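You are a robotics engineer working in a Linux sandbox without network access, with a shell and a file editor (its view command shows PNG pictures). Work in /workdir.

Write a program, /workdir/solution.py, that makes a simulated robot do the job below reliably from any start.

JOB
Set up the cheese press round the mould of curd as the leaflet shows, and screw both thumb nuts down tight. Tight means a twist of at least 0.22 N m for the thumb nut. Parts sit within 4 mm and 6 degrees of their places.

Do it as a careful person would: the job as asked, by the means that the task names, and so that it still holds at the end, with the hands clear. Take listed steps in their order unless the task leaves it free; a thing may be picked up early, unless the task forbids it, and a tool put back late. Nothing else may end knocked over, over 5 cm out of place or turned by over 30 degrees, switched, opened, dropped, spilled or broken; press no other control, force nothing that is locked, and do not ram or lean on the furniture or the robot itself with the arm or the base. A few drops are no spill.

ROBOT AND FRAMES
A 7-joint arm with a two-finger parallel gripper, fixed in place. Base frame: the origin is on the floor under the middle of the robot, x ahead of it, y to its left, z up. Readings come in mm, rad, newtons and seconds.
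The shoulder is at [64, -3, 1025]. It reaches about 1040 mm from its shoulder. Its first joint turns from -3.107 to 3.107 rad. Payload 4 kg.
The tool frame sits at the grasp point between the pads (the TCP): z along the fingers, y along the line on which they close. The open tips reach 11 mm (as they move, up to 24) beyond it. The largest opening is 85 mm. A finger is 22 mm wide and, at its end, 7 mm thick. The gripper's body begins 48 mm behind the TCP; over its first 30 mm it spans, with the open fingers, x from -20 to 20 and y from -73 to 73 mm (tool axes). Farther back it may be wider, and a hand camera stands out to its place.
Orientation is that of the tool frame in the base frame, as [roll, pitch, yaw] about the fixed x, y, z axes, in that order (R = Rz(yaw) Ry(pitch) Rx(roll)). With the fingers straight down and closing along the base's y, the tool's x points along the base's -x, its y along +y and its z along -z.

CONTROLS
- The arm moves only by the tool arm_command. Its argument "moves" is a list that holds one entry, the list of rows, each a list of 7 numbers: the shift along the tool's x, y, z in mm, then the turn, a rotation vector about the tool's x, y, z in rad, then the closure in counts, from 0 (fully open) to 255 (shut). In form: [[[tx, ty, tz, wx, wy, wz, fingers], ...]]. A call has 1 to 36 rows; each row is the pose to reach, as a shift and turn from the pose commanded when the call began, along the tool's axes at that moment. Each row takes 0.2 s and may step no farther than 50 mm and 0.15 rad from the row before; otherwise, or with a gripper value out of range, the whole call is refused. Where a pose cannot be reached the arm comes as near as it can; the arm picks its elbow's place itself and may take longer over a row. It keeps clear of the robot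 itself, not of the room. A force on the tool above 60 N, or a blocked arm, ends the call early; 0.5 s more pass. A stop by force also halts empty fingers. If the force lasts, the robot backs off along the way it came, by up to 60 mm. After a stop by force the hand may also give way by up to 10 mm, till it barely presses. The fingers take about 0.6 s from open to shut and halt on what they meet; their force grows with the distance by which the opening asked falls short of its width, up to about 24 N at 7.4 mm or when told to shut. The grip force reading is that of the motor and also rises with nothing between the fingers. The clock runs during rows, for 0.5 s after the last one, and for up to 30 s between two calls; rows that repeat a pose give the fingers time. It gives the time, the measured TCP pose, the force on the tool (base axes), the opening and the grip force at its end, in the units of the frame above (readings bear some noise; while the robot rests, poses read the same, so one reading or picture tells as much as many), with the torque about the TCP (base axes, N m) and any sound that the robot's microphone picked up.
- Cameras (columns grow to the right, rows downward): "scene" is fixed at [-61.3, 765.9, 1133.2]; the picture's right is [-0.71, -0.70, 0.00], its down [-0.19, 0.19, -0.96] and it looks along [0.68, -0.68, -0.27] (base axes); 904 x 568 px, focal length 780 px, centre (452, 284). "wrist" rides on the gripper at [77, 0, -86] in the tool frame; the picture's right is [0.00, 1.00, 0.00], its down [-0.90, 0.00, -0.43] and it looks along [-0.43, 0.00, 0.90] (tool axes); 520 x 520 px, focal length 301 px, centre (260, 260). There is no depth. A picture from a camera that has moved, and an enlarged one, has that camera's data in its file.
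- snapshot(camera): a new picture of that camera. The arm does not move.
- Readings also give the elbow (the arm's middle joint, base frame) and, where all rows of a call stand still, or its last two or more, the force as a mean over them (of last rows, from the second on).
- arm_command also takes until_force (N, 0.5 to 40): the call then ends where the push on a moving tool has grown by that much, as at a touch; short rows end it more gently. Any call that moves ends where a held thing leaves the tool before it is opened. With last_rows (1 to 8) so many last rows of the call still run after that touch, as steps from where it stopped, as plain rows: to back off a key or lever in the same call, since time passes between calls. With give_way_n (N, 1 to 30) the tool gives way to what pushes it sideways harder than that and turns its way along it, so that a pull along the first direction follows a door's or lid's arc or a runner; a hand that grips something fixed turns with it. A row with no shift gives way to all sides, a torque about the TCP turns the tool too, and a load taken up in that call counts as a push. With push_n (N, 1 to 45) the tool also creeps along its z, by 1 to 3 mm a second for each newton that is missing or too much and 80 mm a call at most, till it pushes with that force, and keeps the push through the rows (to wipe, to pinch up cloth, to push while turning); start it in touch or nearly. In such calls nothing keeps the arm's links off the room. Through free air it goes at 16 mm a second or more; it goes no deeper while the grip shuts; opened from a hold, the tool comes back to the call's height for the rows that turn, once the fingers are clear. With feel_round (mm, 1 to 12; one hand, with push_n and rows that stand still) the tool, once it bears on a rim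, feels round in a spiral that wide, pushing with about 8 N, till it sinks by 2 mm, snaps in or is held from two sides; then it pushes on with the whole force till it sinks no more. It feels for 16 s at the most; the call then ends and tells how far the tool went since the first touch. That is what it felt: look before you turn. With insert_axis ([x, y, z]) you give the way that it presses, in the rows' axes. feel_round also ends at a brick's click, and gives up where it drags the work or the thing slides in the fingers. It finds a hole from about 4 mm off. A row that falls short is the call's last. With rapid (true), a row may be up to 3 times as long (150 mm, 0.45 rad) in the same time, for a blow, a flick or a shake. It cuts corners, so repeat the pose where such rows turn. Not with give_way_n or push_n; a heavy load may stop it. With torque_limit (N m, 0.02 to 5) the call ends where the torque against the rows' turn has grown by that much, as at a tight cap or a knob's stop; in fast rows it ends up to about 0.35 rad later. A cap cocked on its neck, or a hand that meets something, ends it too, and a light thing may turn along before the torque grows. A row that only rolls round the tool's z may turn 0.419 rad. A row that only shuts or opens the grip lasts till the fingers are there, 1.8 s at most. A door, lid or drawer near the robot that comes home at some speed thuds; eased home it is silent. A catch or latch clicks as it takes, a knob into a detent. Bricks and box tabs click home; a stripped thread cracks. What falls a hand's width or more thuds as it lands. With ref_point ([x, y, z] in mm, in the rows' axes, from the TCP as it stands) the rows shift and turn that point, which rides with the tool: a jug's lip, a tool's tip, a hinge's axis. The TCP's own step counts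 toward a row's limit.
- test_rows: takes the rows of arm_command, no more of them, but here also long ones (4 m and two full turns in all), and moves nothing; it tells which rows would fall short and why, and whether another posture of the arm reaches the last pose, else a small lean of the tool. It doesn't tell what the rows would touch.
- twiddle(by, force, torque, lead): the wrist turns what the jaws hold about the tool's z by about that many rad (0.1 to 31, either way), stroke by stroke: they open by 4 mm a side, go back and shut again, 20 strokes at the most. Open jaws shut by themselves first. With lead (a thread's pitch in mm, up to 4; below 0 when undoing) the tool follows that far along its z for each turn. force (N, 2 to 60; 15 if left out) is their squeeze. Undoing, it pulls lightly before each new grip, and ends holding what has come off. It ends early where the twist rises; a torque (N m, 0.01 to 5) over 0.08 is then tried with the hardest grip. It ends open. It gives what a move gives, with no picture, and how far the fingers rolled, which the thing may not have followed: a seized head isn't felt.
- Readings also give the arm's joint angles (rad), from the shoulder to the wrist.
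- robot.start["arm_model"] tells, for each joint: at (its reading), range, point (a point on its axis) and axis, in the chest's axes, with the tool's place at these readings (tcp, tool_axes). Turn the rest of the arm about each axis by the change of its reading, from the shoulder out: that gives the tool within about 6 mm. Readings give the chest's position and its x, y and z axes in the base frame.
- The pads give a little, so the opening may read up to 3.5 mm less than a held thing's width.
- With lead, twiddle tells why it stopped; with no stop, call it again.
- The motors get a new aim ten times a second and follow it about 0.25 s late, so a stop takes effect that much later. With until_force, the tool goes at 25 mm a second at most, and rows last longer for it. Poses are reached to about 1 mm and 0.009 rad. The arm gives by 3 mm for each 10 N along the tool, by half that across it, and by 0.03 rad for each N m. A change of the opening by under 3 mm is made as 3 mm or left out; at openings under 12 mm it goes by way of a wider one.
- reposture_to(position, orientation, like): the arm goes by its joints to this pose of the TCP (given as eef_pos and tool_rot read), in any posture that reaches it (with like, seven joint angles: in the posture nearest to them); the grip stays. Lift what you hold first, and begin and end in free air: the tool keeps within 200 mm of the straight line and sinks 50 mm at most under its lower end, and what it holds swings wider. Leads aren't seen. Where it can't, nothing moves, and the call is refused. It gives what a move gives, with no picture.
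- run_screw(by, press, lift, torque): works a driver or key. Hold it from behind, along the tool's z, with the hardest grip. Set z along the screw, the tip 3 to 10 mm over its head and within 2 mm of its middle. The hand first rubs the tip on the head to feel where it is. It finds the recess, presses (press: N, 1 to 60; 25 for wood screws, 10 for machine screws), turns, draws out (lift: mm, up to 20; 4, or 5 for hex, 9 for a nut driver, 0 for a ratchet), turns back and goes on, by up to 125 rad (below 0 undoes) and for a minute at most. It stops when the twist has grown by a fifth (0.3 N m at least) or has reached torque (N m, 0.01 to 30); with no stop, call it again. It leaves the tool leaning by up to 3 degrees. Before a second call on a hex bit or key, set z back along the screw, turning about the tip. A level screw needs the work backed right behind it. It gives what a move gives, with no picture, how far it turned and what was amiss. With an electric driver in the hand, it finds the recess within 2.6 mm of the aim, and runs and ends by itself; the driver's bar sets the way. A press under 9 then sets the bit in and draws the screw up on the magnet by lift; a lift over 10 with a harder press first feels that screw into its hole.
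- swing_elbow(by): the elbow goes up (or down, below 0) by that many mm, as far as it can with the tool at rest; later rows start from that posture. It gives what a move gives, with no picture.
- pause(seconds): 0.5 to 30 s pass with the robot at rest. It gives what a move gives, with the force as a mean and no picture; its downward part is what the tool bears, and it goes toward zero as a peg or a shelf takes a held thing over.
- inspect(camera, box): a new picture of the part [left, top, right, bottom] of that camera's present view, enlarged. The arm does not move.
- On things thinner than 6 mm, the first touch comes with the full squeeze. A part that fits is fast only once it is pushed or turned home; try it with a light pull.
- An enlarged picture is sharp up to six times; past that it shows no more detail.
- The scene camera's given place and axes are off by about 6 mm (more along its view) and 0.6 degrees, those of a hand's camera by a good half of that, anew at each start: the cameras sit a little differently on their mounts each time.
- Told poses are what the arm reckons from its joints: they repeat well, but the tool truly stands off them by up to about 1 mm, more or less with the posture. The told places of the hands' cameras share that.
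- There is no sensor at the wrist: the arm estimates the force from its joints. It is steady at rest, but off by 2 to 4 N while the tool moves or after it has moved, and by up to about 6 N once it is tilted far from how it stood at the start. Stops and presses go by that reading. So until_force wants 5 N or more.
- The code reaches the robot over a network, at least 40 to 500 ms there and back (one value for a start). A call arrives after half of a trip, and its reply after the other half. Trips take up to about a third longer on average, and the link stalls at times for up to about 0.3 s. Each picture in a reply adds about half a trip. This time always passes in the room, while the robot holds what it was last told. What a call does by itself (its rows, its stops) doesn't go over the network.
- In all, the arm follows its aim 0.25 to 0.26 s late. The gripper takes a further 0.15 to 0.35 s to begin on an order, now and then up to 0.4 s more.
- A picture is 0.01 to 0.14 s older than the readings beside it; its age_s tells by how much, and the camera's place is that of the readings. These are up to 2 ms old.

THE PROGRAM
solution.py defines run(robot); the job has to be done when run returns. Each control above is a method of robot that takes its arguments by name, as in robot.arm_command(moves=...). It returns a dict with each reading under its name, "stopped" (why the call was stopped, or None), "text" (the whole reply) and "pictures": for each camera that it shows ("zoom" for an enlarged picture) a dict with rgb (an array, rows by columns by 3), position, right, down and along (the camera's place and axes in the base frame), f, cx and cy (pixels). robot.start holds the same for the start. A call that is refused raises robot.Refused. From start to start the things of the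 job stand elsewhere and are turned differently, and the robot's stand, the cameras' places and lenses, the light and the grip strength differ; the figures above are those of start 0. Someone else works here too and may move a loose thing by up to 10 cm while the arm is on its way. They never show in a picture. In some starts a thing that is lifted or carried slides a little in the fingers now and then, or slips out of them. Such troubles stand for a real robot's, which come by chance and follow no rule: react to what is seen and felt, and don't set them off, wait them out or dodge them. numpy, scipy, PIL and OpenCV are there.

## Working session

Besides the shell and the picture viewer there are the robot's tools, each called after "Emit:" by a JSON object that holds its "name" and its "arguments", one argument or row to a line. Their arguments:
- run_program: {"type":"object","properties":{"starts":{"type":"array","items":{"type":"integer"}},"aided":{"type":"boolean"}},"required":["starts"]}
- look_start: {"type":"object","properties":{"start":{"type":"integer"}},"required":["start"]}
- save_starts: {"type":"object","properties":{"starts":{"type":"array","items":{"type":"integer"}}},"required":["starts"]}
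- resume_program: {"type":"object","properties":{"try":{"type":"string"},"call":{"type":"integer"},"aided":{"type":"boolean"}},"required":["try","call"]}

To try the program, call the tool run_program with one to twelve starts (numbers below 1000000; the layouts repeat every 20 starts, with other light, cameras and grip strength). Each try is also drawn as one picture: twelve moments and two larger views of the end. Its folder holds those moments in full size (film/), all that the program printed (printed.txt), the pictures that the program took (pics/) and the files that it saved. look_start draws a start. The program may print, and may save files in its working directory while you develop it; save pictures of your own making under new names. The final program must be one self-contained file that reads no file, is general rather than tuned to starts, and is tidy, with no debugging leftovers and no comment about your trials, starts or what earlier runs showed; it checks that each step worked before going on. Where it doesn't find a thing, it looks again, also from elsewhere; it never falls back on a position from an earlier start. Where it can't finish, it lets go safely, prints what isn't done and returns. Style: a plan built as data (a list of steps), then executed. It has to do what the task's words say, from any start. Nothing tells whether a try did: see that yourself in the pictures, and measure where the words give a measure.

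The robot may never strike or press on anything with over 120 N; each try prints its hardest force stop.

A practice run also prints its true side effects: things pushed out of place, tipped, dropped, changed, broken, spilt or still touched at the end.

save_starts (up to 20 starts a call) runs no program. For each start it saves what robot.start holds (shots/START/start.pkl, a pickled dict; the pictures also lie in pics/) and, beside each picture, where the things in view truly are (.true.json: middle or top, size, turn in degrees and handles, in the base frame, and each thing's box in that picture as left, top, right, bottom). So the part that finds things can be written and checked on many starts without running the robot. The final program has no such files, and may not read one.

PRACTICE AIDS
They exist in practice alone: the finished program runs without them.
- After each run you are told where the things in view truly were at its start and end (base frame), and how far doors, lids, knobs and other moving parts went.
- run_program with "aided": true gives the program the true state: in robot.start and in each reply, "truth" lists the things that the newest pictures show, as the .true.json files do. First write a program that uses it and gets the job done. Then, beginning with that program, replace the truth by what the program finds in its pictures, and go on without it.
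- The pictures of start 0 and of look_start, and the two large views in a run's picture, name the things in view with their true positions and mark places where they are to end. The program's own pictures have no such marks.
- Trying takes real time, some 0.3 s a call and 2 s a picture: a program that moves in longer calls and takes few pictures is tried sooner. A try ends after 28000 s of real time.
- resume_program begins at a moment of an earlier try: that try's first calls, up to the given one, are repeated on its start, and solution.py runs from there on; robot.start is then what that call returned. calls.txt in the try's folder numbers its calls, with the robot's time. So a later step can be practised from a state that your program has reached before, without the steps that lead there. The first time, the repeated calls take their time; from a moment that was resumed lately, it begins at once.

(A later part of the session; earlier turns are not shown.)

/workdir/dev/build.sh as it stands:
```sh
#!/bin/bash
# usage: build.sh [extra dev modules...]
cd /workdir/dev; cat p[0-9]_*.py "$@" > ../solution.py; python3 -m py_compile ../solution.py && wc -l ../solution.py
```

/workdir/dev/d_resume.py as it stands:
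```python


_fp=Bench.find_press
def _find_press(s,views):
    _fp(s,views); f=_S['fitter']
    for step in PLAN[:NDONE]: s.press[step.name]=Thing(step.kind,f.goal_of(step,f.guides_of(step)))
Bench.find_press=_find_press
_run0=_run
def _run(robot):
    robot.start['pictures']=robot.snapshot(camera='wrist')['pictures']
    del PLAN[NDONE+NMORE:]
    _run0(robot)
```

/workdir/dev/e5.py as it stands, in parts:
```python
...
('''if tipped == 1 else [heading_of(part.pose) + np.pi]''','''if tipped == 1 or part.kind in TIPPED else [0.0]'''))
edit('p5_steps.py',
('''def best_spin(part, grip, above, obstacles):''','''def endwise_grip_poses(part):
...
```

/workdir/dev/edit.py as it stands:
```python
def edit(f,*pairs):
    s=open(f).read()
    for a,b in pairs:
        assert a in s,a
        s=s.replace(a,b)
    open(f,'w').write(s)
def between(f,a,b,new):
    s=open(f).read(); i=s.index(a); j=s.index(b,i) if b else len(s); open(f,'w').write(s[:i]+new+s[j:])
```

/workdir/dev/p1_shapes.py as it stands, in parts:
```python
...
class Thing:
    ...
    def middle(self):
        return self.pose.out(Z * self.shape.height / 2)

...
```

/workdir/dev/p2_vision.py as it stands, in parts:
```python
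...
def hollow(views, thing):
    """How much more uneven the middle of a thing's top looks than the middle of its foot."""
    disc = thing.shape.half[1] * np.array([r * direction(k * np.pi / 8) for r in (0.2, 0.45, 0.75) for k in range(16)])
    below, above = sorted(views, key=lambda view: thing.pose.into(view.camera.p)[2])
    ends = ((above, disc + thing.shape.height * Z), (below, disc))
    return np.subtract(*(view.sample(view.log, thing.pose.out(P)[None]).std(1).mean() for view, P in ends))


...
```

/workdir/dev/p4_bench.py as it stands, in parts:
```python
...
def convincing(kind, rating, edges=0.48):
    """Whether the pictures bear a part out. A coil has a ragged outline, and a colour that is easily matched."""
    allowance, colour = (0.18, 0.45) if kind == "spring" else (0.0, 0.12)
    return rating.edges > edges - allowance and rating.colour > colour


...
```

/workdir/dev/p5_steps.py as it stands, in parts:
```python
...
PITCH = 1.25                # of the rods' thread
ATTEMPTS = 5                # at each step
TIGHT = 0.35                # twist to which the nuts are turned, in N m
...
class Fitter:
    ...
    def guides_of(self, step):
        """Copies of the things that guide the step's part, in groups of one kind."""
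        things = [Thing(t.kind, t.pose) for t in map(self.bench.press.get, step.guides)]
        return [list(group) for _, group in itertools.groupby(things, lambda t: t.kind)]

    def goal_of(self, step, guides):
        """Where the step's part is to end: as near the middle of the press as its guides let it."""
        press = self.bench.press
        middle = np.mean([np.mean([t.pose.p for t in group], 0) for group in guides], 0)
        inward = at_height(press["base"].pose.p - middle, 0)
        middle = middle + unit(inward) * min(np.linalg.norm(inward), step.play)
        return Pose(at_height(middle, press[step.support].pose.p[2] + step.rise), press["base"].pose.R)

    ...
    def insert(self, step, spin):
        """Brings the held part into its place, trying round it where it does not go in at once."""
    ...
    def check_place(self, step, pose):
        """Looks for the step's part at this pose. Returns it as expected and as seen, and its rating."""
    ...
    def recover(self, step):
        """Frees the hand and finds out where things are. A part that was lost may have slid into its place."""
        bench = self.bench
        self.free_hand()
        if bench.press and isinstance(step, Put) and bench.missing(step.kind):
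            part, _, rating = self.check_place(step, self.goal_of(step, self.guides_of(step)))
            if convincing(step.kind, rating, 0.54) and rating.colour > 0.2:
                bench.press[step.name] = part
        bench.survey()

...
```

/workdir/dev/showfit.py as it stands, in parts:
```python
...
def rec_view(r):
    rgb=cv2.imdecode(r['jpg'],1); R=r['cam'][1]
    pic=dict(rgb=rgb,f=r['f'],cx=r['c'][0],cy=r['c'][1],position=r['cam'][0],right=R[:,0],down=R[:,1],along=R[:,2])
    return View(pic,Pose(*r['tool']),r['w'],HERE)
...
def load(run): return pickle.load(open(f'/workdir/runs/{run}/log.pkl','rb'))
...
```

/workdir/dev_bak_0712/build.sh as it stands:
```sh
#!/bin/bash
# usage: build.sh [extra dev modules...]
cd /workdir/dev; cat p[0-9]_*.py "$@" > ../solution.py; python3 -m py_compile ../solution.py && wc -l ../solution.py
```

```bash
cd /workdir/dev; echo "NDONE,NMORE=1,1" > /tmp/n.py; ./build.sh d_log.py d_resume.py /tmp/n.py; grep -v "reposture" ../runs/033_start40/log.txt | cut -c9-150 | head -50
```

```text
1563 ../solution.py
c66] survey 8 clutter 1341 missing ['dark bar']
c66] FOUND IN PLACE pan
c66] == dark bar
c66] TROUBLE put the dark bar was not found
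c71]   fit#0 follow_press base moved [0.6 0.4 0.0] deg [ 0.0  0.0 -0.1] 0.85/0.37/0.14 0.62/0.41/0.39 err[1.5 1.2] tilt0
c71]   fit#1 check_place dark bar moved [-1.5  0.3 -9.4] deg [-0.5 -5.8 -0.1] 0.13/0.04/0.46 err[180.0  23.5 109.6] tilt90
c111]   exam#0 dark bar tipped 1 level [440.1 156.6 757.0] 0.84/0.50/0.83 hollow -0.45 err[1.1 0.6 0.0] tilt90
c111]   exam#1 dark bar tipped 1 level [440.2 156.7 757.0] 0.89/0.49/0.84 hollow 0.45 err[1.2 0.7 0.0] tilt90
c111] survey 9 clutter 1252 missing []
c111] == dark bar
c111]   grip lean 0.2 roll -2.3 tipped 1 at [448.7 153.8]
c116]   fit#2 confirm dark bar moved [-0.2 -0.5  0.0] deg [-0.0 -0.0 -0.1] 0.89/0.64/0.18 err[1.0 0.2 0.0] tilt90
c120]   fit#3 confirm dark bar moved [-0.2 -0.1  0.0] deg [-0.0  0.0 -0.1] 0.87/0.51/0.15 err[0.8 0.1 0.0] tilt90
c124]   set down at [490.2 -23.6 752.3]
c140]   exam#2 dark bar tipped 0 level [491.8 -21.5 749.0] 0.82/0.52/0.99 hollow -0.05 err[0.8 0.5 0.0] tilt0
c140]   grip lean 0.1 roll 0.1 tipped 0 at [491.8 -21.5]
c145]   fit#4 confirm dark bar moved [0.0 0.1 0.0] deg [0.0 0.0 0.1] 0.88/0.53/0.36 err[0.8 0.6 0.0] tilt0
c149]   fit#5 confirm dark bar moved [0.1 0.2 0.0] deg [0.0 0.0 0.0] 0.83/0.56/0.27 err[0.9 0.8 0.0] tilt0
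c156]   fit#6 measure_hold dark bar moved [-0.7 -0.9 -1.3] deg [ 0.0 -3.4 -0.0] 0.75/0.55/0.27 err[ 0.3  0.4 -0.3] tilt4
c156]   fit#7 measure_goal base moved [0.1 0.5 0.0] deg [0.0 0.0 0.0] 0.70/0.39/0.03 0.00/0.00/0.00 err[1.8 1.4] tilt0
c157]   fit#8 measure_goal rod moved [-1.3 -0.3  0.0] deg [0.0 0.0 0.0] 0.00/0.00/0.00 0.49/0.45/0.12 
c161]   fit#9 measure_hold dark bar moved [-0.0  0.1  0.6] deg [-0.0  0.1  0.0] 0.74/0.62/0.27 err[0.7 0.4 0.4] tilt0
c163]   IN dz 0.1 aim -3.1 xy [-0.1 -0.1] F [-1.5, -0.9, 4.8] w 34.0
c170]   fit#10 follow_press base moved [0.6 0.1 0.0] deg [ 0.0  0.0 -0.2] 0.78/0.47/0.14 0.49/0.34/0.38 err[2.3 1.4] tilt0
c170]   fit#11 check_place dark bar moved [ 1.0 -0.0 -1.7] deg [-0.7  2.3  0.0] 0.76/0.77/0.46 err[ 2.1  0.1 -1.7] tilt0
c171] real 228
```

Emit:
{"name": "resume_program", "arguments": {
  "try": "031_start57",
  "call": 106,
  "aided": true
}}

```text
start 57: the program ran to its end; ended at 581 s after 225 calls; force stops 0; side effects: none; picture: runs/034_start57/film.png
truly, at the start (base frame, mm): cheese press base middle [703.0, 93.0, 848.0], turned -87.0 degrees; gauge post middle [581.0, -232.0, 782.0], turned -89.0 degrees; whey pan middle [811.0, 342.0, 749.0], turned -21.0 degrees; cheese mould middle [546.0, 349.0, 776.0], turned 68.0 degrees; follower disc middle [761.0, -86.0, 753.0], turned -97.0 degrees; pusher block middle [629.0, -103.0, 760.0], turned -140.0 degrees; dark press bar middle [490.0, 105.0, 749.0], turned -98.0 degrees; pale top bar middle [575.0, 77.0, 748.0], turned -85.0 degrees; brass spring seat middle [690.0, 307.0, 745.0], turned 42.0 degrees; coil spring middle [812.0, -255.0, 758.0], turned -156.0 degrees; brass spring seat middle [490.0, -275.0, 745.0], turned 163.0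 degrees; coil spring middle [689.0, -295.0, 758.0], turned 71.0 degrees; thumb nut middle [559.0, -70.0, 750.0], turned -167.0 degrees; thumb nut middle [488.0, -96.0, 750.0], turned -111.0 degrees
truly, at the end (base frame, mm): cheese press base middle [703.0, 93.0, 848.0], turned -87.0 degrees; gauge post middle [581.0, -232.0, 782.0], turned -89.0 degrees; whey pan middle [704.0, 93.0, 775.0], turned 20.0 degrees; cheese mould middle [704.0, 93.0, 806.0], turned -100.0 degrees; follower disc middle [761.0, -86.0, 753.0], turned -97.0 degrees; pusher block middle [629.0, -103.0, 760.0], turned -140.0 degrees; dark press bar middle [490.0, 105.0, 749.0], turned -98.0 degrees; pale top bar middle [575.0, 77.0, 748.0], turned -85.0 degrees; brass spring seat middle [690.0, 307.0, 745.0], turned 42.0 degrees; coil spring middle [812.0, -255.0, 758.0], turned -156.0 degrees; brass spring seat middle [490.0, -275.0, 745.0], turned 163.0 degrees; coil spring middle [689.0, -295.0, 758.0], turned 71.0 degrees; thumb nut middle [559.0, -70.0, 750.0], turned -167.0 degrees; thumb nut middle [488.0, -96.0, 750.0], turned -111.0 degrees
truly, parts that move: green mailer right lid wing turns from 90 (shut) to 0 (open) degrees: 0 at the start, 0 to 0 on the way, 0 at the end
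mould: the mould was not found
mould: the mould could not be stood up
The press is set up and both nuts are tight.
```

```bash
cd /workdir/dev; grep -v "reposture" ../runs/034_start57/log.txt | cut -c9-150 | head -50
```

```text
c68] survey 11 clutter 1368 missing ['mould']
c68] FOUND IN PLACE pan
c68] == mould
c68] TROUBLE put the mould was not found
c73]   fit#0 follow_press base moved [ 1.3 -1.1  0.0] deg [ 0.0  0.0 -0.0] 0.88/0.60/0.16 0.70/0.37/0.53 err[ 1.9 -0.7] tilt0
c73]   fit#1 check_place mould moved [-3.2 -0.2 -9.0] deg [-1.0 -0.2  0.0] 0.43/0.18/0.42 err[ 152.7 -163.9   12.0] tilt90
c112]   exam#0 mould tipped 1 level [550.4 255.0 785.0] 0.75/0.74/0.76 hollow 0.09 err[ 1.4 -1.0  0.0] tilt90
c112]   exam#1 mould tipped 1 level [550.5 254.8 785.0] 0.77/0.79/0.73 hollow -0.09 err[ 1.5 -1.2  0.0] tilt90
c112] survey 12 clutter 1215 missing []
c112] == mould
c112]   grip lean 0.0 roll -0.4 tipped 1 at [548.7 290.9]
c117]   fit#2 confirm mould moved [-0.5 -0.2  0.0] deg [-0.0  0.0  0.3] 0.84/0.86/0.27 err[ 0.9 -1.2  0.0] tilt90
c121]   fit#3 confirm mould moved [0.2 0.0 0.0] deg [-0.0 -0.0 -0.2] 0.80/0.77/0.23 err[ 1.2 -1.2  0.0] tilt90
c125]   set down at [ 660.2 -195.0  768.0]
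c144]   exam#2 mould tipped 0 level [ 656.3 -189.2  776.0] 0.11/0.44/0.87 hollow -0.05 err[-22.7   6.8   0.0] tilt0
c144]   exam#3 mould tipped 0 free [ 659.5 -195.0  777.3] 0.19/0.46/0.87 hollow -0.04 err[-19.5   1.0   1.3] tilt0
c144] TROUBLE put the mould could not be stood up
c149]   fit#4 follow_press base moved [ 0.8 -0.1  0.0] deg [0.0 0.0 0.0] 0.89/0.64/0.16 0.69/0.41/0.53 err[ 1.7 -0.3] tilt0
c149]   fit#5 check_place mould moved [-2.8 -0.5 -8.0] deg [-1.9 -1.8  0.0] 0.43/0.16/0.42 err[ 23.0 288.2  22.0] tilt0
c198]   exam#4 mould tipped 0 level [ 680.5 -196.7  776.0] 0.86/0.64/0.87 hollow -0.01 err[ 1.5 -0.7  0.0] tilt0
c198] survey 12 clutter 1215 missing []
c198] == mould
c198]   grip lean 0.0 roll 0.2 tipped 0 at [ 680.5 -196.7]
c203]   fit#6 confirm mould moved [-0.4  0.3  0.0] deg [0.0 0.0 0.0] 0.90/0.57/0.44 err[ 1.2 -0.4  0.0] tilt0
c207]   fit#7 confirm mould moved [ 0.3 -0.2  0.0] deg [0.0 0.0 0.0] 0.83/0.46/0.34 err[ 1.4 -0.6  0.0] tilt0
c215]   fit#8 measure_hold mould moved [ 1.0  1.5 -1.6] deg [0.6 0.4 0.0] 0.83/0.63/0.32 err[0.1 0.2 0.8] tilt1
c215]   fit#9 measure_goal base moved [-0.6  0.8  0.0] deg [0.0 0.0 0.0] 0.87/0.31/0.03 0.00/0.00/0.00 err[0.4 0.7] tilt0
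c215]   fit#10 measure_goal pan moved [ 1.5 -0.5  0.0] deg [0.0 0.0 0.0] 0.77/0.61/0.20 err[0.9 0.2 0.0] tilt0
c217]   IN dz 1.1 aim -3.3 xy [0.5 0.5] F [-2.4, 1.2, 4.2] w 4.8
c224]   fit#11 follow_press base moved [ 1.2 -0.7  0.0] deg [ 0.0  0.0 -0.1] 0.87/0.56/0.16 0.71/0.41/0.53 err[ 1.6 -0.0] tilt0
c224]   fit#12 check_place mould moved [-0.2  0.4  0.6] deg [-0.2  0.1 -0.0] 0.80/0.62/0.45 err[1.5 0.0 0.6] tilt0
c225] real 319
```

```bash
cd /workdir/dev; cat > e7.py <<'EOF'
from edit import *
edit('p5_steps.py',
('''            part, _, rating = self.check_place(step, self.goal_of(step, self.guides_of(step)))
            if convincing(step.kind, rating, 0.54) and rating.colour > 0.2:
''','''            part, seen, rating = self.check_place(step, self.goal_of(step, self.guides_of(step)))
            if convincing(step.kind, rating, 0.54) and rating.colour > 0.2 and seen.middle[2] > part.middle[2] - 7:
'''),('ATTEMPTS = 5 ','ATTEMPTS = 7 '))
EOF
python3 e7.py; python3 - <<'EOF'
import sys; sys.path.insert(0,'/workdir/dev')
from t30 import *
for run in ('032_start9','032_start17'):
    e=load(run)['exams'][0]; print(run,'hollow of the wrong end up: %.2f'%hollow([rec_view(r) for r in e['views']],TT(e['after'])[0]))
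EOF
./build.sh d_log.py
```

```text
032_start9 hollow of the wrong end up: -0.16
032_start17 hollow of the wrong end up: -0.17
1550 ../solution.py
```

Emit:
{"name": "run_program", "arguments": {
  "starts": [64,65,66,67,68,69,70,71,72,73,74,75]
}}

```text
start 64: the program ran to its end; ended at 1281 s after 548 calls; force stops 0; side effects: none; picture: runs/035_start64/film.png
truly, at the start (base frame, mm): cheese press base middle [687.0, 240.0, 848.0], turned -81.0 degrees; gauge post middle [582.0, -74.0, 782.0], turned -125.0 degrees; whey pan middle [717.0, 492.0, 749.0], turned -111.0 degrees; cheese mould middle [530.0, 491.0, 776.0], turned 33.0 degrees; follower disc middle [741.0, 34.0, 753.0], turned -146.0 degrees; pusher block middle [499.0, -127.0, 760.0], turned 31.0 degrees; dark press bar middle [488.0, 278.0, 749.0], turned -96.0 degrees; pale top bar middle [554.0, 242.0, 748.0], turned -91.0 degrees; brass spring seat middle [607.0, 6.0, 745.0], turned -84.0 degrees; coil spring middle [745.0, -100.0, 758.0], turned 73.0 degrees; brass spring seat middle [604.0, -180.0, 745.0], turned -117.0 degrees; coil spring middle [518.0, 112.0, 758.0], turned 91.0 degrees; thumb nut middle [502.0, -55.0, 750.0], turned -112.0 degrees; thumb nut middle [543.0, 29.0, 750.0], turned 94.0 degrees
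truly, at the end (base frame, mm): cheese press base middle [687.0, 240.0, 848.0], turned -81.0 degrees; gauge post middle [687.0, 241.0, 916.0], turned -86.0 degrees; whey pan middle [687.0, 240.0, 775.0], turned 170.0 degrees; cheese mould middle [686.0, 241.0, 805.0], turned 70.0 degrees; follower disc middle [687.0, 240.0, 831.0], turned -137.0 degrees; pusher block middle [686.0, 241.0, 846.0], turned 70.0 degrees; dark press bar middle [687.0, 240.0, 875.0], turned -81.0 degrees; pale top bar middle [686.0, 241.0, 938.0], turned -81.0 degrees; brass spring seat middle [701.0, 156.0, 890.0], turned -17.0 degrees; coil spring middle [674.0, 324.0, 911.0], turned 125.0 degrees; brass spring seat middle [673.0, 324.0, 888.0], turned -63.0 degrees; coil spring middle [701.0, 155.0, 912.0], turned 60.0 degrees; thumb nut middle [674.0, 324.0, 955.0], turned 40.0 degrees; thumb nut middle [701.0, 156.0, 956.0], turned 44.0 degrees
truly, parts that move: green mailer right lid wing turns from 90 (shut) to 0 (open) degrees: 0 at the start, 0 to 0 on the way, 0 at the end
The press is set up and both nuts are tight.

start 65: the program ran to its end; ended at 1209 s after 536 calls; force stops 0; side effects: none; picture: runs/035_start65/film.png
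truly, at the start (base frame, mm): cheese press base middle [647.0, 268.0, 848.0], turned -104.0 degrees; gauge post middle [584.0, 11.0, 782.0], turned -119.0 degrees; whey pan middle [691.0, 490.0, 749.0], turned -100.0 degrees; cheese mould middle [506.0, 500.0, 776.0], turned 148.0 degrees; follower disc middle [712.0, -136.0, 753.0], turned 172.0 degrees; pusher block middle [539.0, -162.0, 760.0], turned -108.0 degrees; dark press bar middle [441.0, 224.0, 749.0], turned 93.0 degrees; pale top bar middle [512.0, 250.0, 748.0], turned -90.0 degrees; brass spring seat middle [425.0, 57.0, 745.0], turned 88.0 degrees; coil spring middle [737.0, 4.0, 758.0], turned 18.0 degrees; brass spring seat middle [699.0, 78.0, 745.0], turned -135.0 degrees; coil spring middle [489.0, 63.0, 758.0], turned 170.0 degrees; thumb nut middle [527.0, -16.0, 750.0], turned -36.0 degrees; thumb nut middle [638.0, 42.0, 750.0], turned 69.0 degrees
truly, at the end (base frame, mm): cheese press base middle [646.0, 270.0, 848.0], turned -104.0 degrees; gauge post middle [645.0, 269.0, 917.0], turned -88.0 degrees; whey pan middle [646.0, 271.0, 775.0], turned -109.0 degrees; cheese mould middle [645.0, 271.0, 805.0], turned -165.0 degrees; follower disc middle [646.0, 270.0, 831.0], turned 174.0 degrees; pusher block middle [645.0, 270.0, 846.0], turned -121.0 degrees; dark press bar middle [646.0, 269.0, 875.0], turned 76.0 degrees; pale top bar middle [646.0, 269.0, 938.0], turned -104.0 degrees; brass spring seat middle [666.0, 353.0, 889.0], turned 119.0 degrees; coil spring middle [666.0, 353.0, 912.0], turned 53.0 degrees; brass spring seat middle [626.0, 187.0, 889.0], turned -89.0 degrees; coil spring middle [626.0, 188.0, 911.0], turned 173.0 degrees; thumb nut middle [666.0,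 352.0, 956.0], turned -64.0 degrees; thumb nut middle [626.0, 187.0, 955.0], turned 141.0 degrees
truly, parts that move: green mailer tuck flap turns from 90 (shut) to 0 (open) degrees: -0 at the start, -0 to -0 on the way, -0 at the end; green mailer right lid wing turns from 90 (shut) to 0 (open) degrees: 0 at the start, 0 to 0 on the way, 0 at the end
The press is set up and both nuts are tight.

start 66: the program ran to its end; ended at 537 s after 405 calls; force stops 0; side effects: none; picture: runs/035_start66/film.png
truly, at the start (base frame, mm): cheese press base middle [706.0, 161.0, 848.0], turned 103.0 degrees; gauge post middle [637.0, -108.0, 782.0], turned -104.0 degrees; whey pan middle [725.0, 402.0, 749.0], turned -86.0 degrees; cheese mould middle [535.0, 410.0, 776.0], turned -180.0 degrees; follower disc middle [762.0, -43.0, 753.0], turned -96.0 degrees; pusher block middle [765.0, -142.0, 760.0], turned -46.0 degrees; dark press bar middle [505.0, 81.0, 749.0], turned -86.0 degrees; pale top bar middle [562.0, 150.0, 748.0], turned -90.0 degrees; brass spring seat middle [548.0, -84.0, 745.0], turned -138.0 degrees; coil spring middle [452.0, 15.0, 758.0], turned -155.0 degrees; brass spring seat middle [484.0, -138.0, 745.0], turned 175.0 degrees; coil spring middle [742.0, -251.0, 758.0], turned 3.0 degrees; thumb nut middle [628.0, -41.0, 750.0], turned 145.0 degrees; thumb nut middle [571.0, -157.0, 750.0], turned 88.0 degrees
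truly, at the end (base frame, mm): 
truly, parts that move: green mailer right lid wing turns from 90 (shut) to 0 (open) degrees: 0 at the start, 0 to 0 on the way, 0 at the end
block: the part slipped out of the fingers
block: the block cannot be reached
block: the block cannot be reached
block: the block cannot be reached
block: the block cannot be reached
block: the block cannot be reached
block: the block cannot be reached
Not done: block, dark bar, post, seat 1, seat 2, spring 1, spring 2, pale bar, nut 1, nut 2, tightening of the nuts

start 67: the program ran to its end; ended at 2136 s after 1265 calls; force stops 0; side effects: none; picture: runs/035_start67/film.png
truly, at the start (base frame, mm): cheese press base middle [663.0, 281.0, 848.0], turned -93.0 degrees; gauge post middle [696.0, 54.0, 782.0], turned -63.0 degrees; whey pan middle [703.0, 514.0, 749.0], turned -25.0 degrees; cheese mould middle [482.0, 443.0, 776.0], turned -7.0 degrees; follower disc middle [738.0, -34.0, 753.0], turned -64.0 degrees; pusher block middle [526.0, -67.0, 760.0], turned -126.0 degrees; dark press bar middle [419.0, 222.0, 749.0], turned -92.0 degrees; pale top bar middle [507.0, 189.0, 748.0], turned -92.0 degrees; brass spring seat middle [645.0, -144.0, 745.0], turned -66.0 degrees; coil spring middle [633.0, 20.0, 758.0], turned 9.0 degrees; brass spring seat middle [776.0, 159.0, 745.0], turned -7.0 degrees; coil spring middle [698.0, 121.0, 758.0], turned 48.0 degrees; thumb nut middle [581.0, 107.0, 750.0], turned 60.0 degrees; thumb nut middle [448.0, 27.0, 750.0], turned 140.0 degrees
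truly, at the end (base frame, mm): cheese press base middle [663.0, 281.0, 848.0], turned -93.0 degrees; gauge post middle [663.0, 282.0, 917.0], turned -37.0 degrees; whey pan middle [663.0, 281.0, 775.0], turned -6.0 degrees; cheese mould middle [663.0, 282.0, 806.0], turned 37.0 degrees; follower disc middle [664.0, 282.0, 832.0], turned -87.0 degrees; pusher block middle [664.0, 282.0, 847.0], turned -95.0 degrees; dark press bar middle [663.0, 282.0, 876.0], turned -93.0 degrees; pale top bar middle [663.0, 281.0, 939.0], turned -93.0 degrees; brass spring seat middle [667.0, 366.0, 890.0], turned -116.0 degrees; coil spring middle [667.0, 366.0, 913.0], turned 7.0 degrees; brass spring seat middle [659.0, 197.0, 890.0], turned 174.0 degrees; coil spring middle [659.0, 198.0, 913.0], turned 13.0 degrees; thumb nut middle [659.0, 196.0, 964.0], turned 101.0 degrees; thumb nut middle [676.0, 371.0, 962.0], turned 85.0 degrees
truly, parts that move: green mailer tuck flap turns from 90 (shut) to 0 (open) degrees: -0 at the start, -0 to -0 on the way, -0 at the end; green mailer right lid wing turns from 90 (shut) to 0 (open) degrees: 0 at the start, 0 to 0 on the way, 0 at the end
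mould: the part slipped out of the fingers
follower: the part slipped out of the fingers
block: the part slipped out of the fingers
block: the part slipped out of the fingers
seat 1: the part slipped out of the fingers
seat 2: the part slipped out of the fingers
nut 2: the nut 2 did not stay in its place
nut 2: the nut 2 was not found
nut 2: the nut 2 was not found
nut 2: the nut 2 was not found
nut 2: the nut 2 was not found
nut 2: the nut 2 was not found
nut 2: the nut 2 was not found
Not done: nut 2, tightening of the nuts

start 68: the program ran to its end; ended at 1325 s after 537 calls; force stops 0; side effects: none; picture: runs/035_start68/film.png
truly, at the start (base frame, mm): cheese press base middle [631.0, 236.0, 848.0], turned -95.0 degrees; gauge post middle [588.0, -45.0, 782.0], turned -78.0 degrees; whey pan middle [696.0, 484.0, 749.0], turned -99.0 degrees; cheese mould middle [538.0, 460.0, 776.0], turned 153.0 degrees; follower disc middle [713.0, -28.0, 753.0], turned -137.0 degrees; pusher block middle [689.0, -142.0, 760.0], turned -5.0 degrees; dark press bar middle [434.0, 315.0, 749.0], turned -90.0 degrees; pale top bar middle [503.0, 249.0, 748.0], turned -88.0 degrees; brass spring seat middle [852.0, 39.0, 745.0], turned -19.0 degrees; coil spring middle [687.0, 386.0, 758.0], turned 55.0 degrees; brass spring seat middle [562.0, 26.0, 745.0], turned -75.0 degrees; coil spring middle [436.0, -15.0, 758.0], turned 117.0 degrees; thumb nut middle [442.0, 136.0, 750.0], turned -162.0 degrees; thumb nut middle [513.0, -63.0, 750.0], turned -43.0 degrees; green mailer right lid wing middle [704.0, -343.0, 741.0], turned to 0.0 degrees (shut 90.0, open 0.0); leaflet middle [476.0, -465.0, 873.0], turned 90.0 degrees
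truly, at the end (base frame, mm): cheese press base middle [631.0, 236.0, 848.0], turned -94.0 degrees; gauge post middle [630.0, 237.0, 917.0], turned -53.0 degrees; whey pan middle [630.0, 237.0, 775.0], turned -85.0 degrees; cheese mould middle [631.0, 237.0, 805.0], turned -152.0 degrees; follower disc middle [631.0, 236.0, 831.0], turned -140.0 degrees; pusher block middle [631.0, 237.0, 846.0], turned 7.0 degrees; dark press bar middle [630.0, 237.0, 875.0], turned -95.0 degrees; pale top bar middle [631.0, 237.0, 938.0], turned -94.0 degrees; brass spring seat middle [638.0, 321.0, 889.0], turned -53.0 degrees; coil spring middle [625.0, 152.0, 911.0], turned 130.0 degrees; brass spring seat middle [624.0, 152.0, 889.0], turned -50.0 degrees; coil spring middle [638.0, 322.0, 912.0], turned -117.0 degrees; thumb nut middle [624.0, 152.0, 955.0], turned -178.0 degrees; thumb nut middle [637.0, 321.0, 956.0], turned -47.0 degrees
truly, parts that move: green mailer right lid wing turns from 90 (shut) to 0 (open) degrees: 0 at the start, 0 to 0 on the way, 0 at the end; green mailer tuck flap turns from 90 (shut) to 0 (open) degrees: -0 at the start, -0 to -0 on the way, -0 at the end
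The press is set up and both nuts are tight.

start 69: the program ran to its end; ended at 1320 s after 603 calls; force stops 0; side effects: none; picture: runs/035_start69/film.png
truly, at the start (base frame, mm): cheese press base middle [644.0, 116.0, 848.0], turned -98.0 degrees; gauge post middle [635.0, -182.0, 782.0], turned -57.0 degrees; whey pan middle [665.0, 350.0, 749.0], turned -95.0 degrees; cheese mould middle [509.0, 348.0, 776.0], turned -153.0 degrees; follower disc middle [668.0, -283.0, 753.0], turned -125.0 degrees; pusher block middle [550.0, -163.0, 760.0], turned 55.0 degrees; dark press bar middle [442.0, 109.0, 749.0], turned -92.0 degrees; pale top bar middle [512.0, 66.0, 748.0], turned -93.0 degrees; brass spring seat middle [623.0, -102.0, 745.0], turned -147.0 degrees; coil spring middle [421.0, -81.0, 758.0], turned 75.0 degrees; brass spring seat middle [575.0, -46.0, 745.0], turned 83.0 degrees; coil spring middle [465.0, -77.0, 758.0], turned 125.0 degrees; thumb nut middle [702.0, -83.0, 750.0], turned -43.0 degrees; thumb nut middle [837.0, -132.0, 750.0], turned -120.0 degrees
truly, at the end (base frame, mm): cheese press base middle [644.0, 116.0, 848.0], turned -98.0 degrees; gauge post middle [643.0, 117.0, 917.0], turned -36.0 degrees; whey pan middle [644.0, 117.0, 775.0], turned -28.0 degrees; cheese mould middle [645.0, 118.0, 805.0], turned -115.0 degrees; follower disc middle [645.0, 117.0, 831.0], turned -103.0 degrees; pusher block middle [644.0, 117.0, 846.0], turned 106.0 degrees; dark press bar middle [643.0, 117.0, 875.0], turned -99.0 degrees; pale top bar middle [643.0, 117.0, 938.0], turned -99.0 degrees; brass spring seat middle [655.0, 201.0, 888.0], turned -37.0 degrees; coil spring middle [655.0, 201.0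, 911.0], turned 134.0 degrees; brass spring seat middle [631.0, 33.0, 890.0], turned 120.0 degrees; coil spring middle [631.0, 33.0, 912.0], turned 133.0 degrees; thumb nut middle [631.0, 32.0, 956.0], turned -5.0 degrees; thumb nut middle [656.0, 200.0, 955.0], turned -58.0 degrees; leaflet middle [890.0, 136.0, 873.0], turned -90.0 degrees
truly, parts that move: green mailer right lid wing turns from 90 (shut) to 0 (open) degrees: 0 at the start, 0 to 0 on the way, 0 at the end
spring 2: the spring is not where it was seen
The press is set up and both nuts are tight.

start 70: the program ran to its end; ended at 1367 s after 559 calls; force stops 0; side effects: none; picture: runs/035_start70/film.png
truly, at the start (base frame, mm): cheese press base middle [590.0, 100.0, 848.0], turned -90.0 degrees; gauge post middle [610.0, -227.0, 782.0], turned -97.0 degrees; whey pan middle [656.0, 363.0, 749.0], turned -64.0 degrees; cheese mould middle [463.0, 345.0, 776.0], turned 70.0 degrees; follower disc middle [686.0, -98.0, 753.0], turned -156.0 degrees; pusher block middle [404.0, -247.0, 760.0], turned -147.0 degrees; dark press bar middle [389.0, 148.0, 749.0], turned -87.0 degrees; pale top bar middle [447.0, 164.0, 748.0], turned -90.0 degrees; brass spring seat middle [532.0, -322.0, 745.0], turned -33.0 degrees; coil spring middle [714.0, 6.0, 758.0], turned -99.0 degrees; brass spring seat middle [424.0, -100.0, 745.0], turned -2.0 degrees; coil spring middle [555.0, -37.0, 758.0], turned 93.0 degrees; thumb nut middle [474.0, -193.0, 750.0], turned -170.0 degrees; thumb nut middle [704.0, -221.0, 750.0], turned -127.0 degrees; salve tin middle [780.0, -295.0, 749.0], turned 90.0 degrees; green mailer right lid wing middle [654.0, -493.0, 741.0], turned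 to 0.0 degrees (shut 90.0, open 0.0)
truly, at the end (base frame, mm): cheese press base middle [590.0, 100.0, 848.0], turned -90.0 degrees; gauge post middle [591.0, 101.0, 917.0], turned -67.0 degrees; whey pan middle [591.0, 100.0, 775.0], turned 11.0 degrees; cheese mould middle [591.0, 100.0, 805.0], turned 115.0 degrees; follower disc middle [591.0, 100.0, 831.0], turned -126.0 degrees; pusher block middle [591.0, 100.0, 846.0], turned -118.0 degrees; dark press bar middle [591.0, 101.0, 875.0], turned 90.0 degrees; pale top bar middle [591.0, 100.0, 938.0], turned -90.0 degrees; brass spring seat middle [591.0, 184.0, 889.0], turned -2.0 degrees; coil spring middle [590.0, 185.0, 912.0], turned -8.0 degrees; brass spring seat middle [590.0, 16.0, 889.0], turned -31.0 degrees; coil spring middle [591.0, 14.0, 911.0], turned 172.0 degrees; thumb nut middle [590.0, 15.0, 955.0], turned -95.0 degrees; thumb nut middle [590.0, 185.0, 956.0], turned -95.0 degrees; leaflet middle [873.0, 130.0, 873.0], turned -88.0 degrees
truly, parts that move: green mailer right lid wing turns from 90 (shut) to 0 (open) degrees: 0 at the start, 0 to 0 on the way, 0 at the end
The press is set up and both nuts are tight.

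start 71: the program ran to its end; ended at 1592 s after 683 calls; force stops 0; side effects: none; picture: runs/035_start71/film.png
truly, at the start (base frame, mm): cheese press base middle [642.0, 148.0, 848.0], turned -103.0 degrees; gauge post middle [578.0, -166.0, 782.0], turned -116.0 degrees; whey pan middle [775.0, 396.0, 749.0], turned -163.0 degrees; cheese mould middle [499.0, 400.0, 776.0], turned -150.0 degrees; follower disc middle [697.0, -55.0, 753.0], turned 171.0 degrees; pusher block middle [696.0, -155.0, 760.0], turned -160.0 degrees; dark press bar middle [432.0, 138.0, 749.0], turned 88.0 degrees; pale top bar middle [494.0, 154.0, 748.0], turned -94.0 degrees; brass spring seat middle [619.0, -30.0, 745.0], turned 79.0 degrees; coil spring middle [456.0, -20.0, 758.0], turned -103.0 degrees; brass spring seat middle [490.0, -160.0, 745.0], turned 162.0 degrees; coil spring middle [612.0, -110.0, 758.0], turned 45.0 degrees; thumb nut middle [522.0, -66.0, 750.0], turned 134.0 degrees; thumb nut middle [685.0, -258.0, 750.0], turned 108.0 degrees
truly, at the end (base frame, mm): cheese press base middle [642.0, 148.0, 848.0], turned -102.0 degrees; gauge post middle [642.0, 148.0, 917.0], turned -84.0 degrees; whey pan middle [642.0, 148.0, 775.0], turned -151.0 degrees; cheese mould middle [643.0, 149.0, 805.0], turned -132.0 degrees; follower disc middle [643.0, 148.0, 831.0], turned 154.0 degrees; pusher block middle [643.0, 149.0, 846.0], turned -157.0 degrees; dark press bar middle [642.0, 149.0, 875.0], turned 78.0 degrees; pale top bar middle [642.0, 148.0, 938.0], turned -102.0 degrees; brass spring seat middle [624.0, 65.0, 889.0], turned 96.0 degrees; coil spring middle [625.0, 65.0, 911.0], turned -96.0 degrees; brass spring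 seat middle [660.0, 231.0, 889.0], turned -134.0 degrees; coil spring middle [662.0, 231.0, 912.0], turned 101.0 degrees; thumb nut middle [624.0, 65.0, 955.0], turned -164.0 degrees; thumb nut middle [660.0, 231.0, 956.0], turned 141.0 degrees
truly, parts that move: green mailer right lid wing turns from 90 (shut) to 0 (open) degrees: 0 at the start, 0 to 0 on the way, 0 at the end; green mailer right inner wall turns from 90 (shut) to 0 (open) degrees: 0 at the start, 0 to 0 on the way, 0 at the end
spring 1: the spring is not where it was seen
pale bar: the part slipped out of the fingers
The press is set up and both nuts are tight.

start 72: the program ran to its end; ended at 1218 s after 666 calls; force stops 0; side effects: press pusher on the floor; picture: runs/035_start72/film.png
truly, at the start (base frame, mm): cheese press base middle [613.0, 118.0, 848.0], turned -83.0 degrees; gauge post middle [515.0, -160.0, 782.0], turned -105.0 degrees; whey pan middle [636.0, 318.0, 749.0], turned -86.0 degrees; cheese mould middle [486.0, 346.0, 776.0], turned -71.0 degrees; follower disc middle [631.0, -125.0, 753.0], turned 18.0 degrees; pusher block middle [462.0, -131.0, 760.0], turned -20.0 degrees; dark press bar middle [378.0, 27.0, 749.0], turned -85.0 degrees; pale top bar middle [448.0, 148.0, 748.0], turned 86.0 degrees; brass spring seat middle [547.0, -76.0, 745.0], turned -165.0 degrees; coil spring middle [447.0, -16.0, 758.0], turned 6.0 degrees; brass spring seat middle [657.0, -227.0, 745.0], turned -154.0 degrees; coil spring middle [516.0, -285.0, 758.0], turned 101.0 degrees; thumb nut middle [421.0, -240.0, 750.0], turned -72.0 degrees; thumb nut middle [446.0, -64.0, 750.0], turned -78.0 degrees; leaflet middle [426.0, -615.0, 873.0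], turned 90.0 degrees; green mailer right lid wing middle [654.0, -492.0, 741.0], turned to 0.0 degrees (shut 90.0, open 0.0)
truly, at the end (base frame, mm): cheese press base middle [613.0, 118.0, 848.0], turned -83.0 degrees; gauge post middle [515.0, -160.0, 782.0], turned -105.0 degrees; whey pan middle [614.0, 118.0, 775.0], turned 161.0 degrees; cheese mould middle [614.0, 118.0, 806.0], turned -20.0 degrees; follower disc middle [614.0, 117.0, 832.0], turned 45.0 degrees; pusher block middle [270.0, -993.0, 20.0], turned -49.0 degrees; dark press bar middle [378.0, 27.0, 749.0], turned -85.0 degrees; pale top bar middle [448.0, 148.0, 748.0], turned 86.0 degrees; brass spring seat middle [547.0, -76.0, 745.0], turned -165.0 degrees; coil spring middle [447.0, -16.0, 758.0], turned 6.0 degrees; brass spring seat middle [657.0, -227.0, 745.0], turned -154.0 degrees; coil spring middle [516.0, -285.0, 758.0], turned 101.0 degrees; thumb nut middle [417.0, -254.0, 750.0], turned -68.0 degrees; thumb nut middle [446.0, -64.0, 750.0], turned -78.0 degrees
truly, parts that move: green mailer right lid wing turns from 90 (shut) to 0 (open) degrees: 0 at the start, 0 to 0 on the way, 0 at the end
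block: the part slipped out of the fingers
block: the block was not found
block: the block was not found
block: the block was not found
block: the block was not found
block: the block was not found
block: the block was not found
Not done: block, dark bar, post, seat 1, seat 2, spring 1, spring 2, pale bar, nut 1, nut 2, tightening of the nuts

start 73: the program ran to its end; ended at 1443 s after 535 calls; force stops 0; side effects: none; picture: runs/035_start73/film.png
truly, at the start (base frame, mm): cheese press base middle [591.0, 245.0, 848.0], turned -79.0 degrees; gauge post middle [552.0, -85.0, 782.0], turned -105.0 degrees; whey pan middle [598.0, 537.0, 749.0], turned 157.0 degrees; cheese mould middle [426.0, 530.0, 776.0], turned -136.0 degrees; follower disc middle [502.0, 48.0, 753.0], turned 14.0 degrees; pusher block middle [705.0, 22.0, 760.0], turned 170.0 degrees; dark press bar middle [503.0, 414.0, 749.0], turned 179.0 degrees; pale top bar middle [415.0, 255.0, 748.0], turned -63.0 degrees; brass spring seat middle [597.0, 10.0, 745.0], turned 12.0 degrees; coil spring middle [642.0, 70.0, 758.0], turned -131.0 degrees; brass spring seat middle [650.0, -108.0, 745.0], turned 120.0 degrees; coil spring middle [432.0, -83.0, 758.0], turned -55.0 degrees; thumb nut middle [490.0, -42.0, 750.0], turned 70.0 degrees; thumb nut middle [401.0, 80.0, 750.0], turned 46.0 degrees
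truly, at the end (base frame, mm): cheese press base middle [591.0, 245.0, 848.0], turned -78.0 degrees; gauge post middle [592.0, 245.0, 916.0], turned -64.0 degrees; whey pan middle [591.0, 245.0, 775.0], turned 152.0 degrees; cheese mould middle [592.0, 245.0, 805.0], turned -95.0 degrees; follower disc middle [592.0, 245.0, 831.0], turned 25.0 degrees; pusher block middle [591.0, 245.0, 846.0], turned -180.0 degrees; dark press bar middle [592.0, 245.0, 875.0], turned -78.0 degrees; pale top bar middle [591.0, 246.0, 938.0], turned -79.0 degrees; brass spring seat middle [608.0, 162.0, 890.0], turned -37.0 degrees; coil spring middle [608.0, 161.0, 912.0], turned -108.0 degrees; brass spring seat middle [575.0, 329.0, 888.0], turned -108.0 degrees; coil spring middle [575.0, 328.0, 911.0], turned 3.0 degrees; thumb nut middle [574.0, 329.0, 955.0], turned 139.0 degrees; thumb nut middle [609.0, 162.0, 956.0], turned 43.0 degrees; leaflet middle [859.0, 324.0, 873.0], turned -98.0 degrees
truly, parts that move: green mailer tuck flap turns from 90 (shut) to 0 (open) degrees: -0 at the start, -0 to -0 on the way, -0 at the end; green mailer right lid wing turns from 90 (shut) to 0 (open) degrees: 0 at the start, 0 to 0 on the way, 0 at the end
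The press is set up and both nuts are tight.

start 74: the program ran to its end; ended at 1042 s after 583 calls; force stops 0; side effects: press bar is still touched; picture: runs/035_start74/film.png
truly, at the start (base frame, mm): cheese press base middle [723.0, 190.0, 848.0], turned -89.0 degrees; gauge post middle [628.0, 22.0, 782.0], turned -87.0 degrees; whey pan middle [721.0, 448.0, 749.0], turned 76.0 degrees; cheese mould middle [571.0, 376.0, 776.0], turned -104.0 degrees; follower disc middle [767.0, -23.0, 753.0], turned -78.0 degrees; pusher block middle [729.0, -169.0, 760.0], turned -123.0 degrees; dark press bar middle [463.0, 360.0, 749.0], turned -84.0 degrees; pale top bar middle [572.0, 164.0, 748.0], turned -90.0 degrees; brass spring seat middle [671.0, -149.0, 745.0], turned 87.0 degrees; coil spring middle [679.0, 13.0, 758.0], turned 74.0 degrees; brass spring seat middle [515.0, 212.0, 745.0], turned -75.0 degrees; coil spring middle [566.0, -4.0, 758.0], turned 85.0 degrees; thumb nut middle [577.0, -74.0, 750.0], turned -83.0 degrees; thumb nut middle [487.0, -34.0, 750.0], turned 149.0 degrees
truly, at the end (base frame, mm): cheese press base middle [723.0, 190.0, 848.0], turned -89.0 degrees; gauge post middle [628.0, 22.0, 782.0], turned -87.0 degrees; whey pan middle [724.0, 191.0, 775.0], turned 42.0 degrees; cheese mould middle [725.0, 190.0, 806.0], turned -43.0 degrees; follower disc middle [724.0, 190.0, 832.0], turned -48.0 degrees; pusher block middle [724.0, 191.0, 847.0], turned -107.0 degrees; dark press bar middle [108.0, 125.0, 138.0], turned 49.0 degrees; pale top bar middle [572.0, 164.0, 748.0], turned -90.0 degrees; brass spring seat middle [671.0, -149.0, 745.0], turned 87.0 degrees; coil spring middle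 [679.0, 13.0, 758.0], turned 74.0 degrees; brass spring seat middle [515.0, 212.0, 745.0], turned -75.0 degrees; coil spring middle [566.0, -4.0, 758.0], turned 85.0 degrees; thumb nut middle [577.0, -74.0, 750.0], turned -83.0 degrees; thumb nut middle [487.0, -34.0, 750.0], turned 149.0 degrees
truly, parts that move: green mailer right lid wing turns from 90 (shut) to 0 (open) degrees: 0 at the start, 0 to 0 on the way, 0 at the end
dark bar: the part slipped out of the fingers
dark bar: the dark bar was not found
dark bar: the dark bar was not found
dark bar: the dark bar was not found
dark bar: the dark bar was not found
dark bar: the dark bar was not found
dark bar: the dark bar was not found
Not done: dark bar, post, seat 1, seat 2, spring 1, spring 2, pale bar, nut 1, nut 2, tightening of the nuts

start 75: the program ran to its end; ended at 1590 s after 699 calls; force stops 0; side effects: none; picture: runs/035_start75/film.png
truly, at the start (base frame, mm): cheese press base middle [609.0, 292.0, 848.0], turned -87.0 degrees; gauge post middle [482.0, 1.0, 782.0], turned -97.0 degrees; whey pan middle [636.0, 511.0, 749.0], turned -101.0 degrees; cheese mould middle [439.0, 546.0, 776.0], turned 158.0 degrees; follower disc middle [630.0, 82.0, 753.0], turned -39.0 degrees; pusher block middle [804.0, 27.0, 760.0], turned -74.0 degrees; dark press bar middle [399.0, 308.0, 749.0], turned -92.0 degrees; pale top bar middle [470.0, 341.0, 748.0], turned -96.0 degrees; brass spring seat middle [335.0, 374.0, 745.0], turned -58.0 degrees; coil spring middle [476.0, 176.0, 758.0], turned 57.0 degrees; brass spring seat middle [569.0, -73.0, 745.0], turned 127.0 degrees; coil spring middle [420.0, 51.0, 758.0], turned -73.0 degrees; thumb nut middle [501.0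, 127.0, 750.0], turned -174.0 degrees; thumb nut middle [399.0, -78.0, 750.0], turned 11.0 degrees
truly, at the end (base frame, mm): cheese press base middle [608.0, 291.0, 848.0], turned -86.0 degrees; gauge post middle [610.0, 292.0, 917.0], turned -64.0 degrees; whey pan middle [608.0, 293.0, 775.0], turned -116.0 degrees; cheese mould middle [608.0, 293.0, 805.0], turned -152.0 degrees; follower disc middle [609.0, 293.0, 831.0], turned -50.0 degrees; pusher block middle [610.0, 293.0, 846.0], turned -116.0 degrees; dark press bar middle [609.0, 292.0, 875.0], turned -87.0 degrees; pale top bar middle [609.0, 291.0, 938.0], turned -87.0 degrees; brass spring seat middle [603.0, 376.0, 889.0], turned -56.0 degrees; coil spring middle [615.0, 207.0, 911.0], turned 119.0 degrees; brass spring seat middle [613.0, 207.0, 889.0], turned -74.0 degrees; coil spring middle [603.0, 377.0, 912.0], turned -129.0 degrees; thumb nut middle [614.0, 207.0, 955.0], turned -97.0 degrees; thumb nut middle [603.0, 376.0, 956.0], turned 148.0 degrees
truly, parts that move: green mailer tuck flap turns from 90 (shut) to 0 (open) degrees: -0 at the start, -0 to -0 on the way, -0 at the end; green mailer right lid wing turns from 90 (shut) to 0 (open) degrees: 0 at the start, 0 to 0 on the way, 0 at the end; green mailer right back ear turns from 90 (shut) to 0 (open) degrees: 0 at the start, 0 to 0 on the way, 0 at the end; green mailer right inner wall turns from 90 (shut) to 0 (open) degrees: 0 at the start, 0 to 0 on the way, 0 at the end
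pan: the part slipped out of the fingers
dark bar: the part slipped out of the fingers
The press is set up and both nuts are tight.
```

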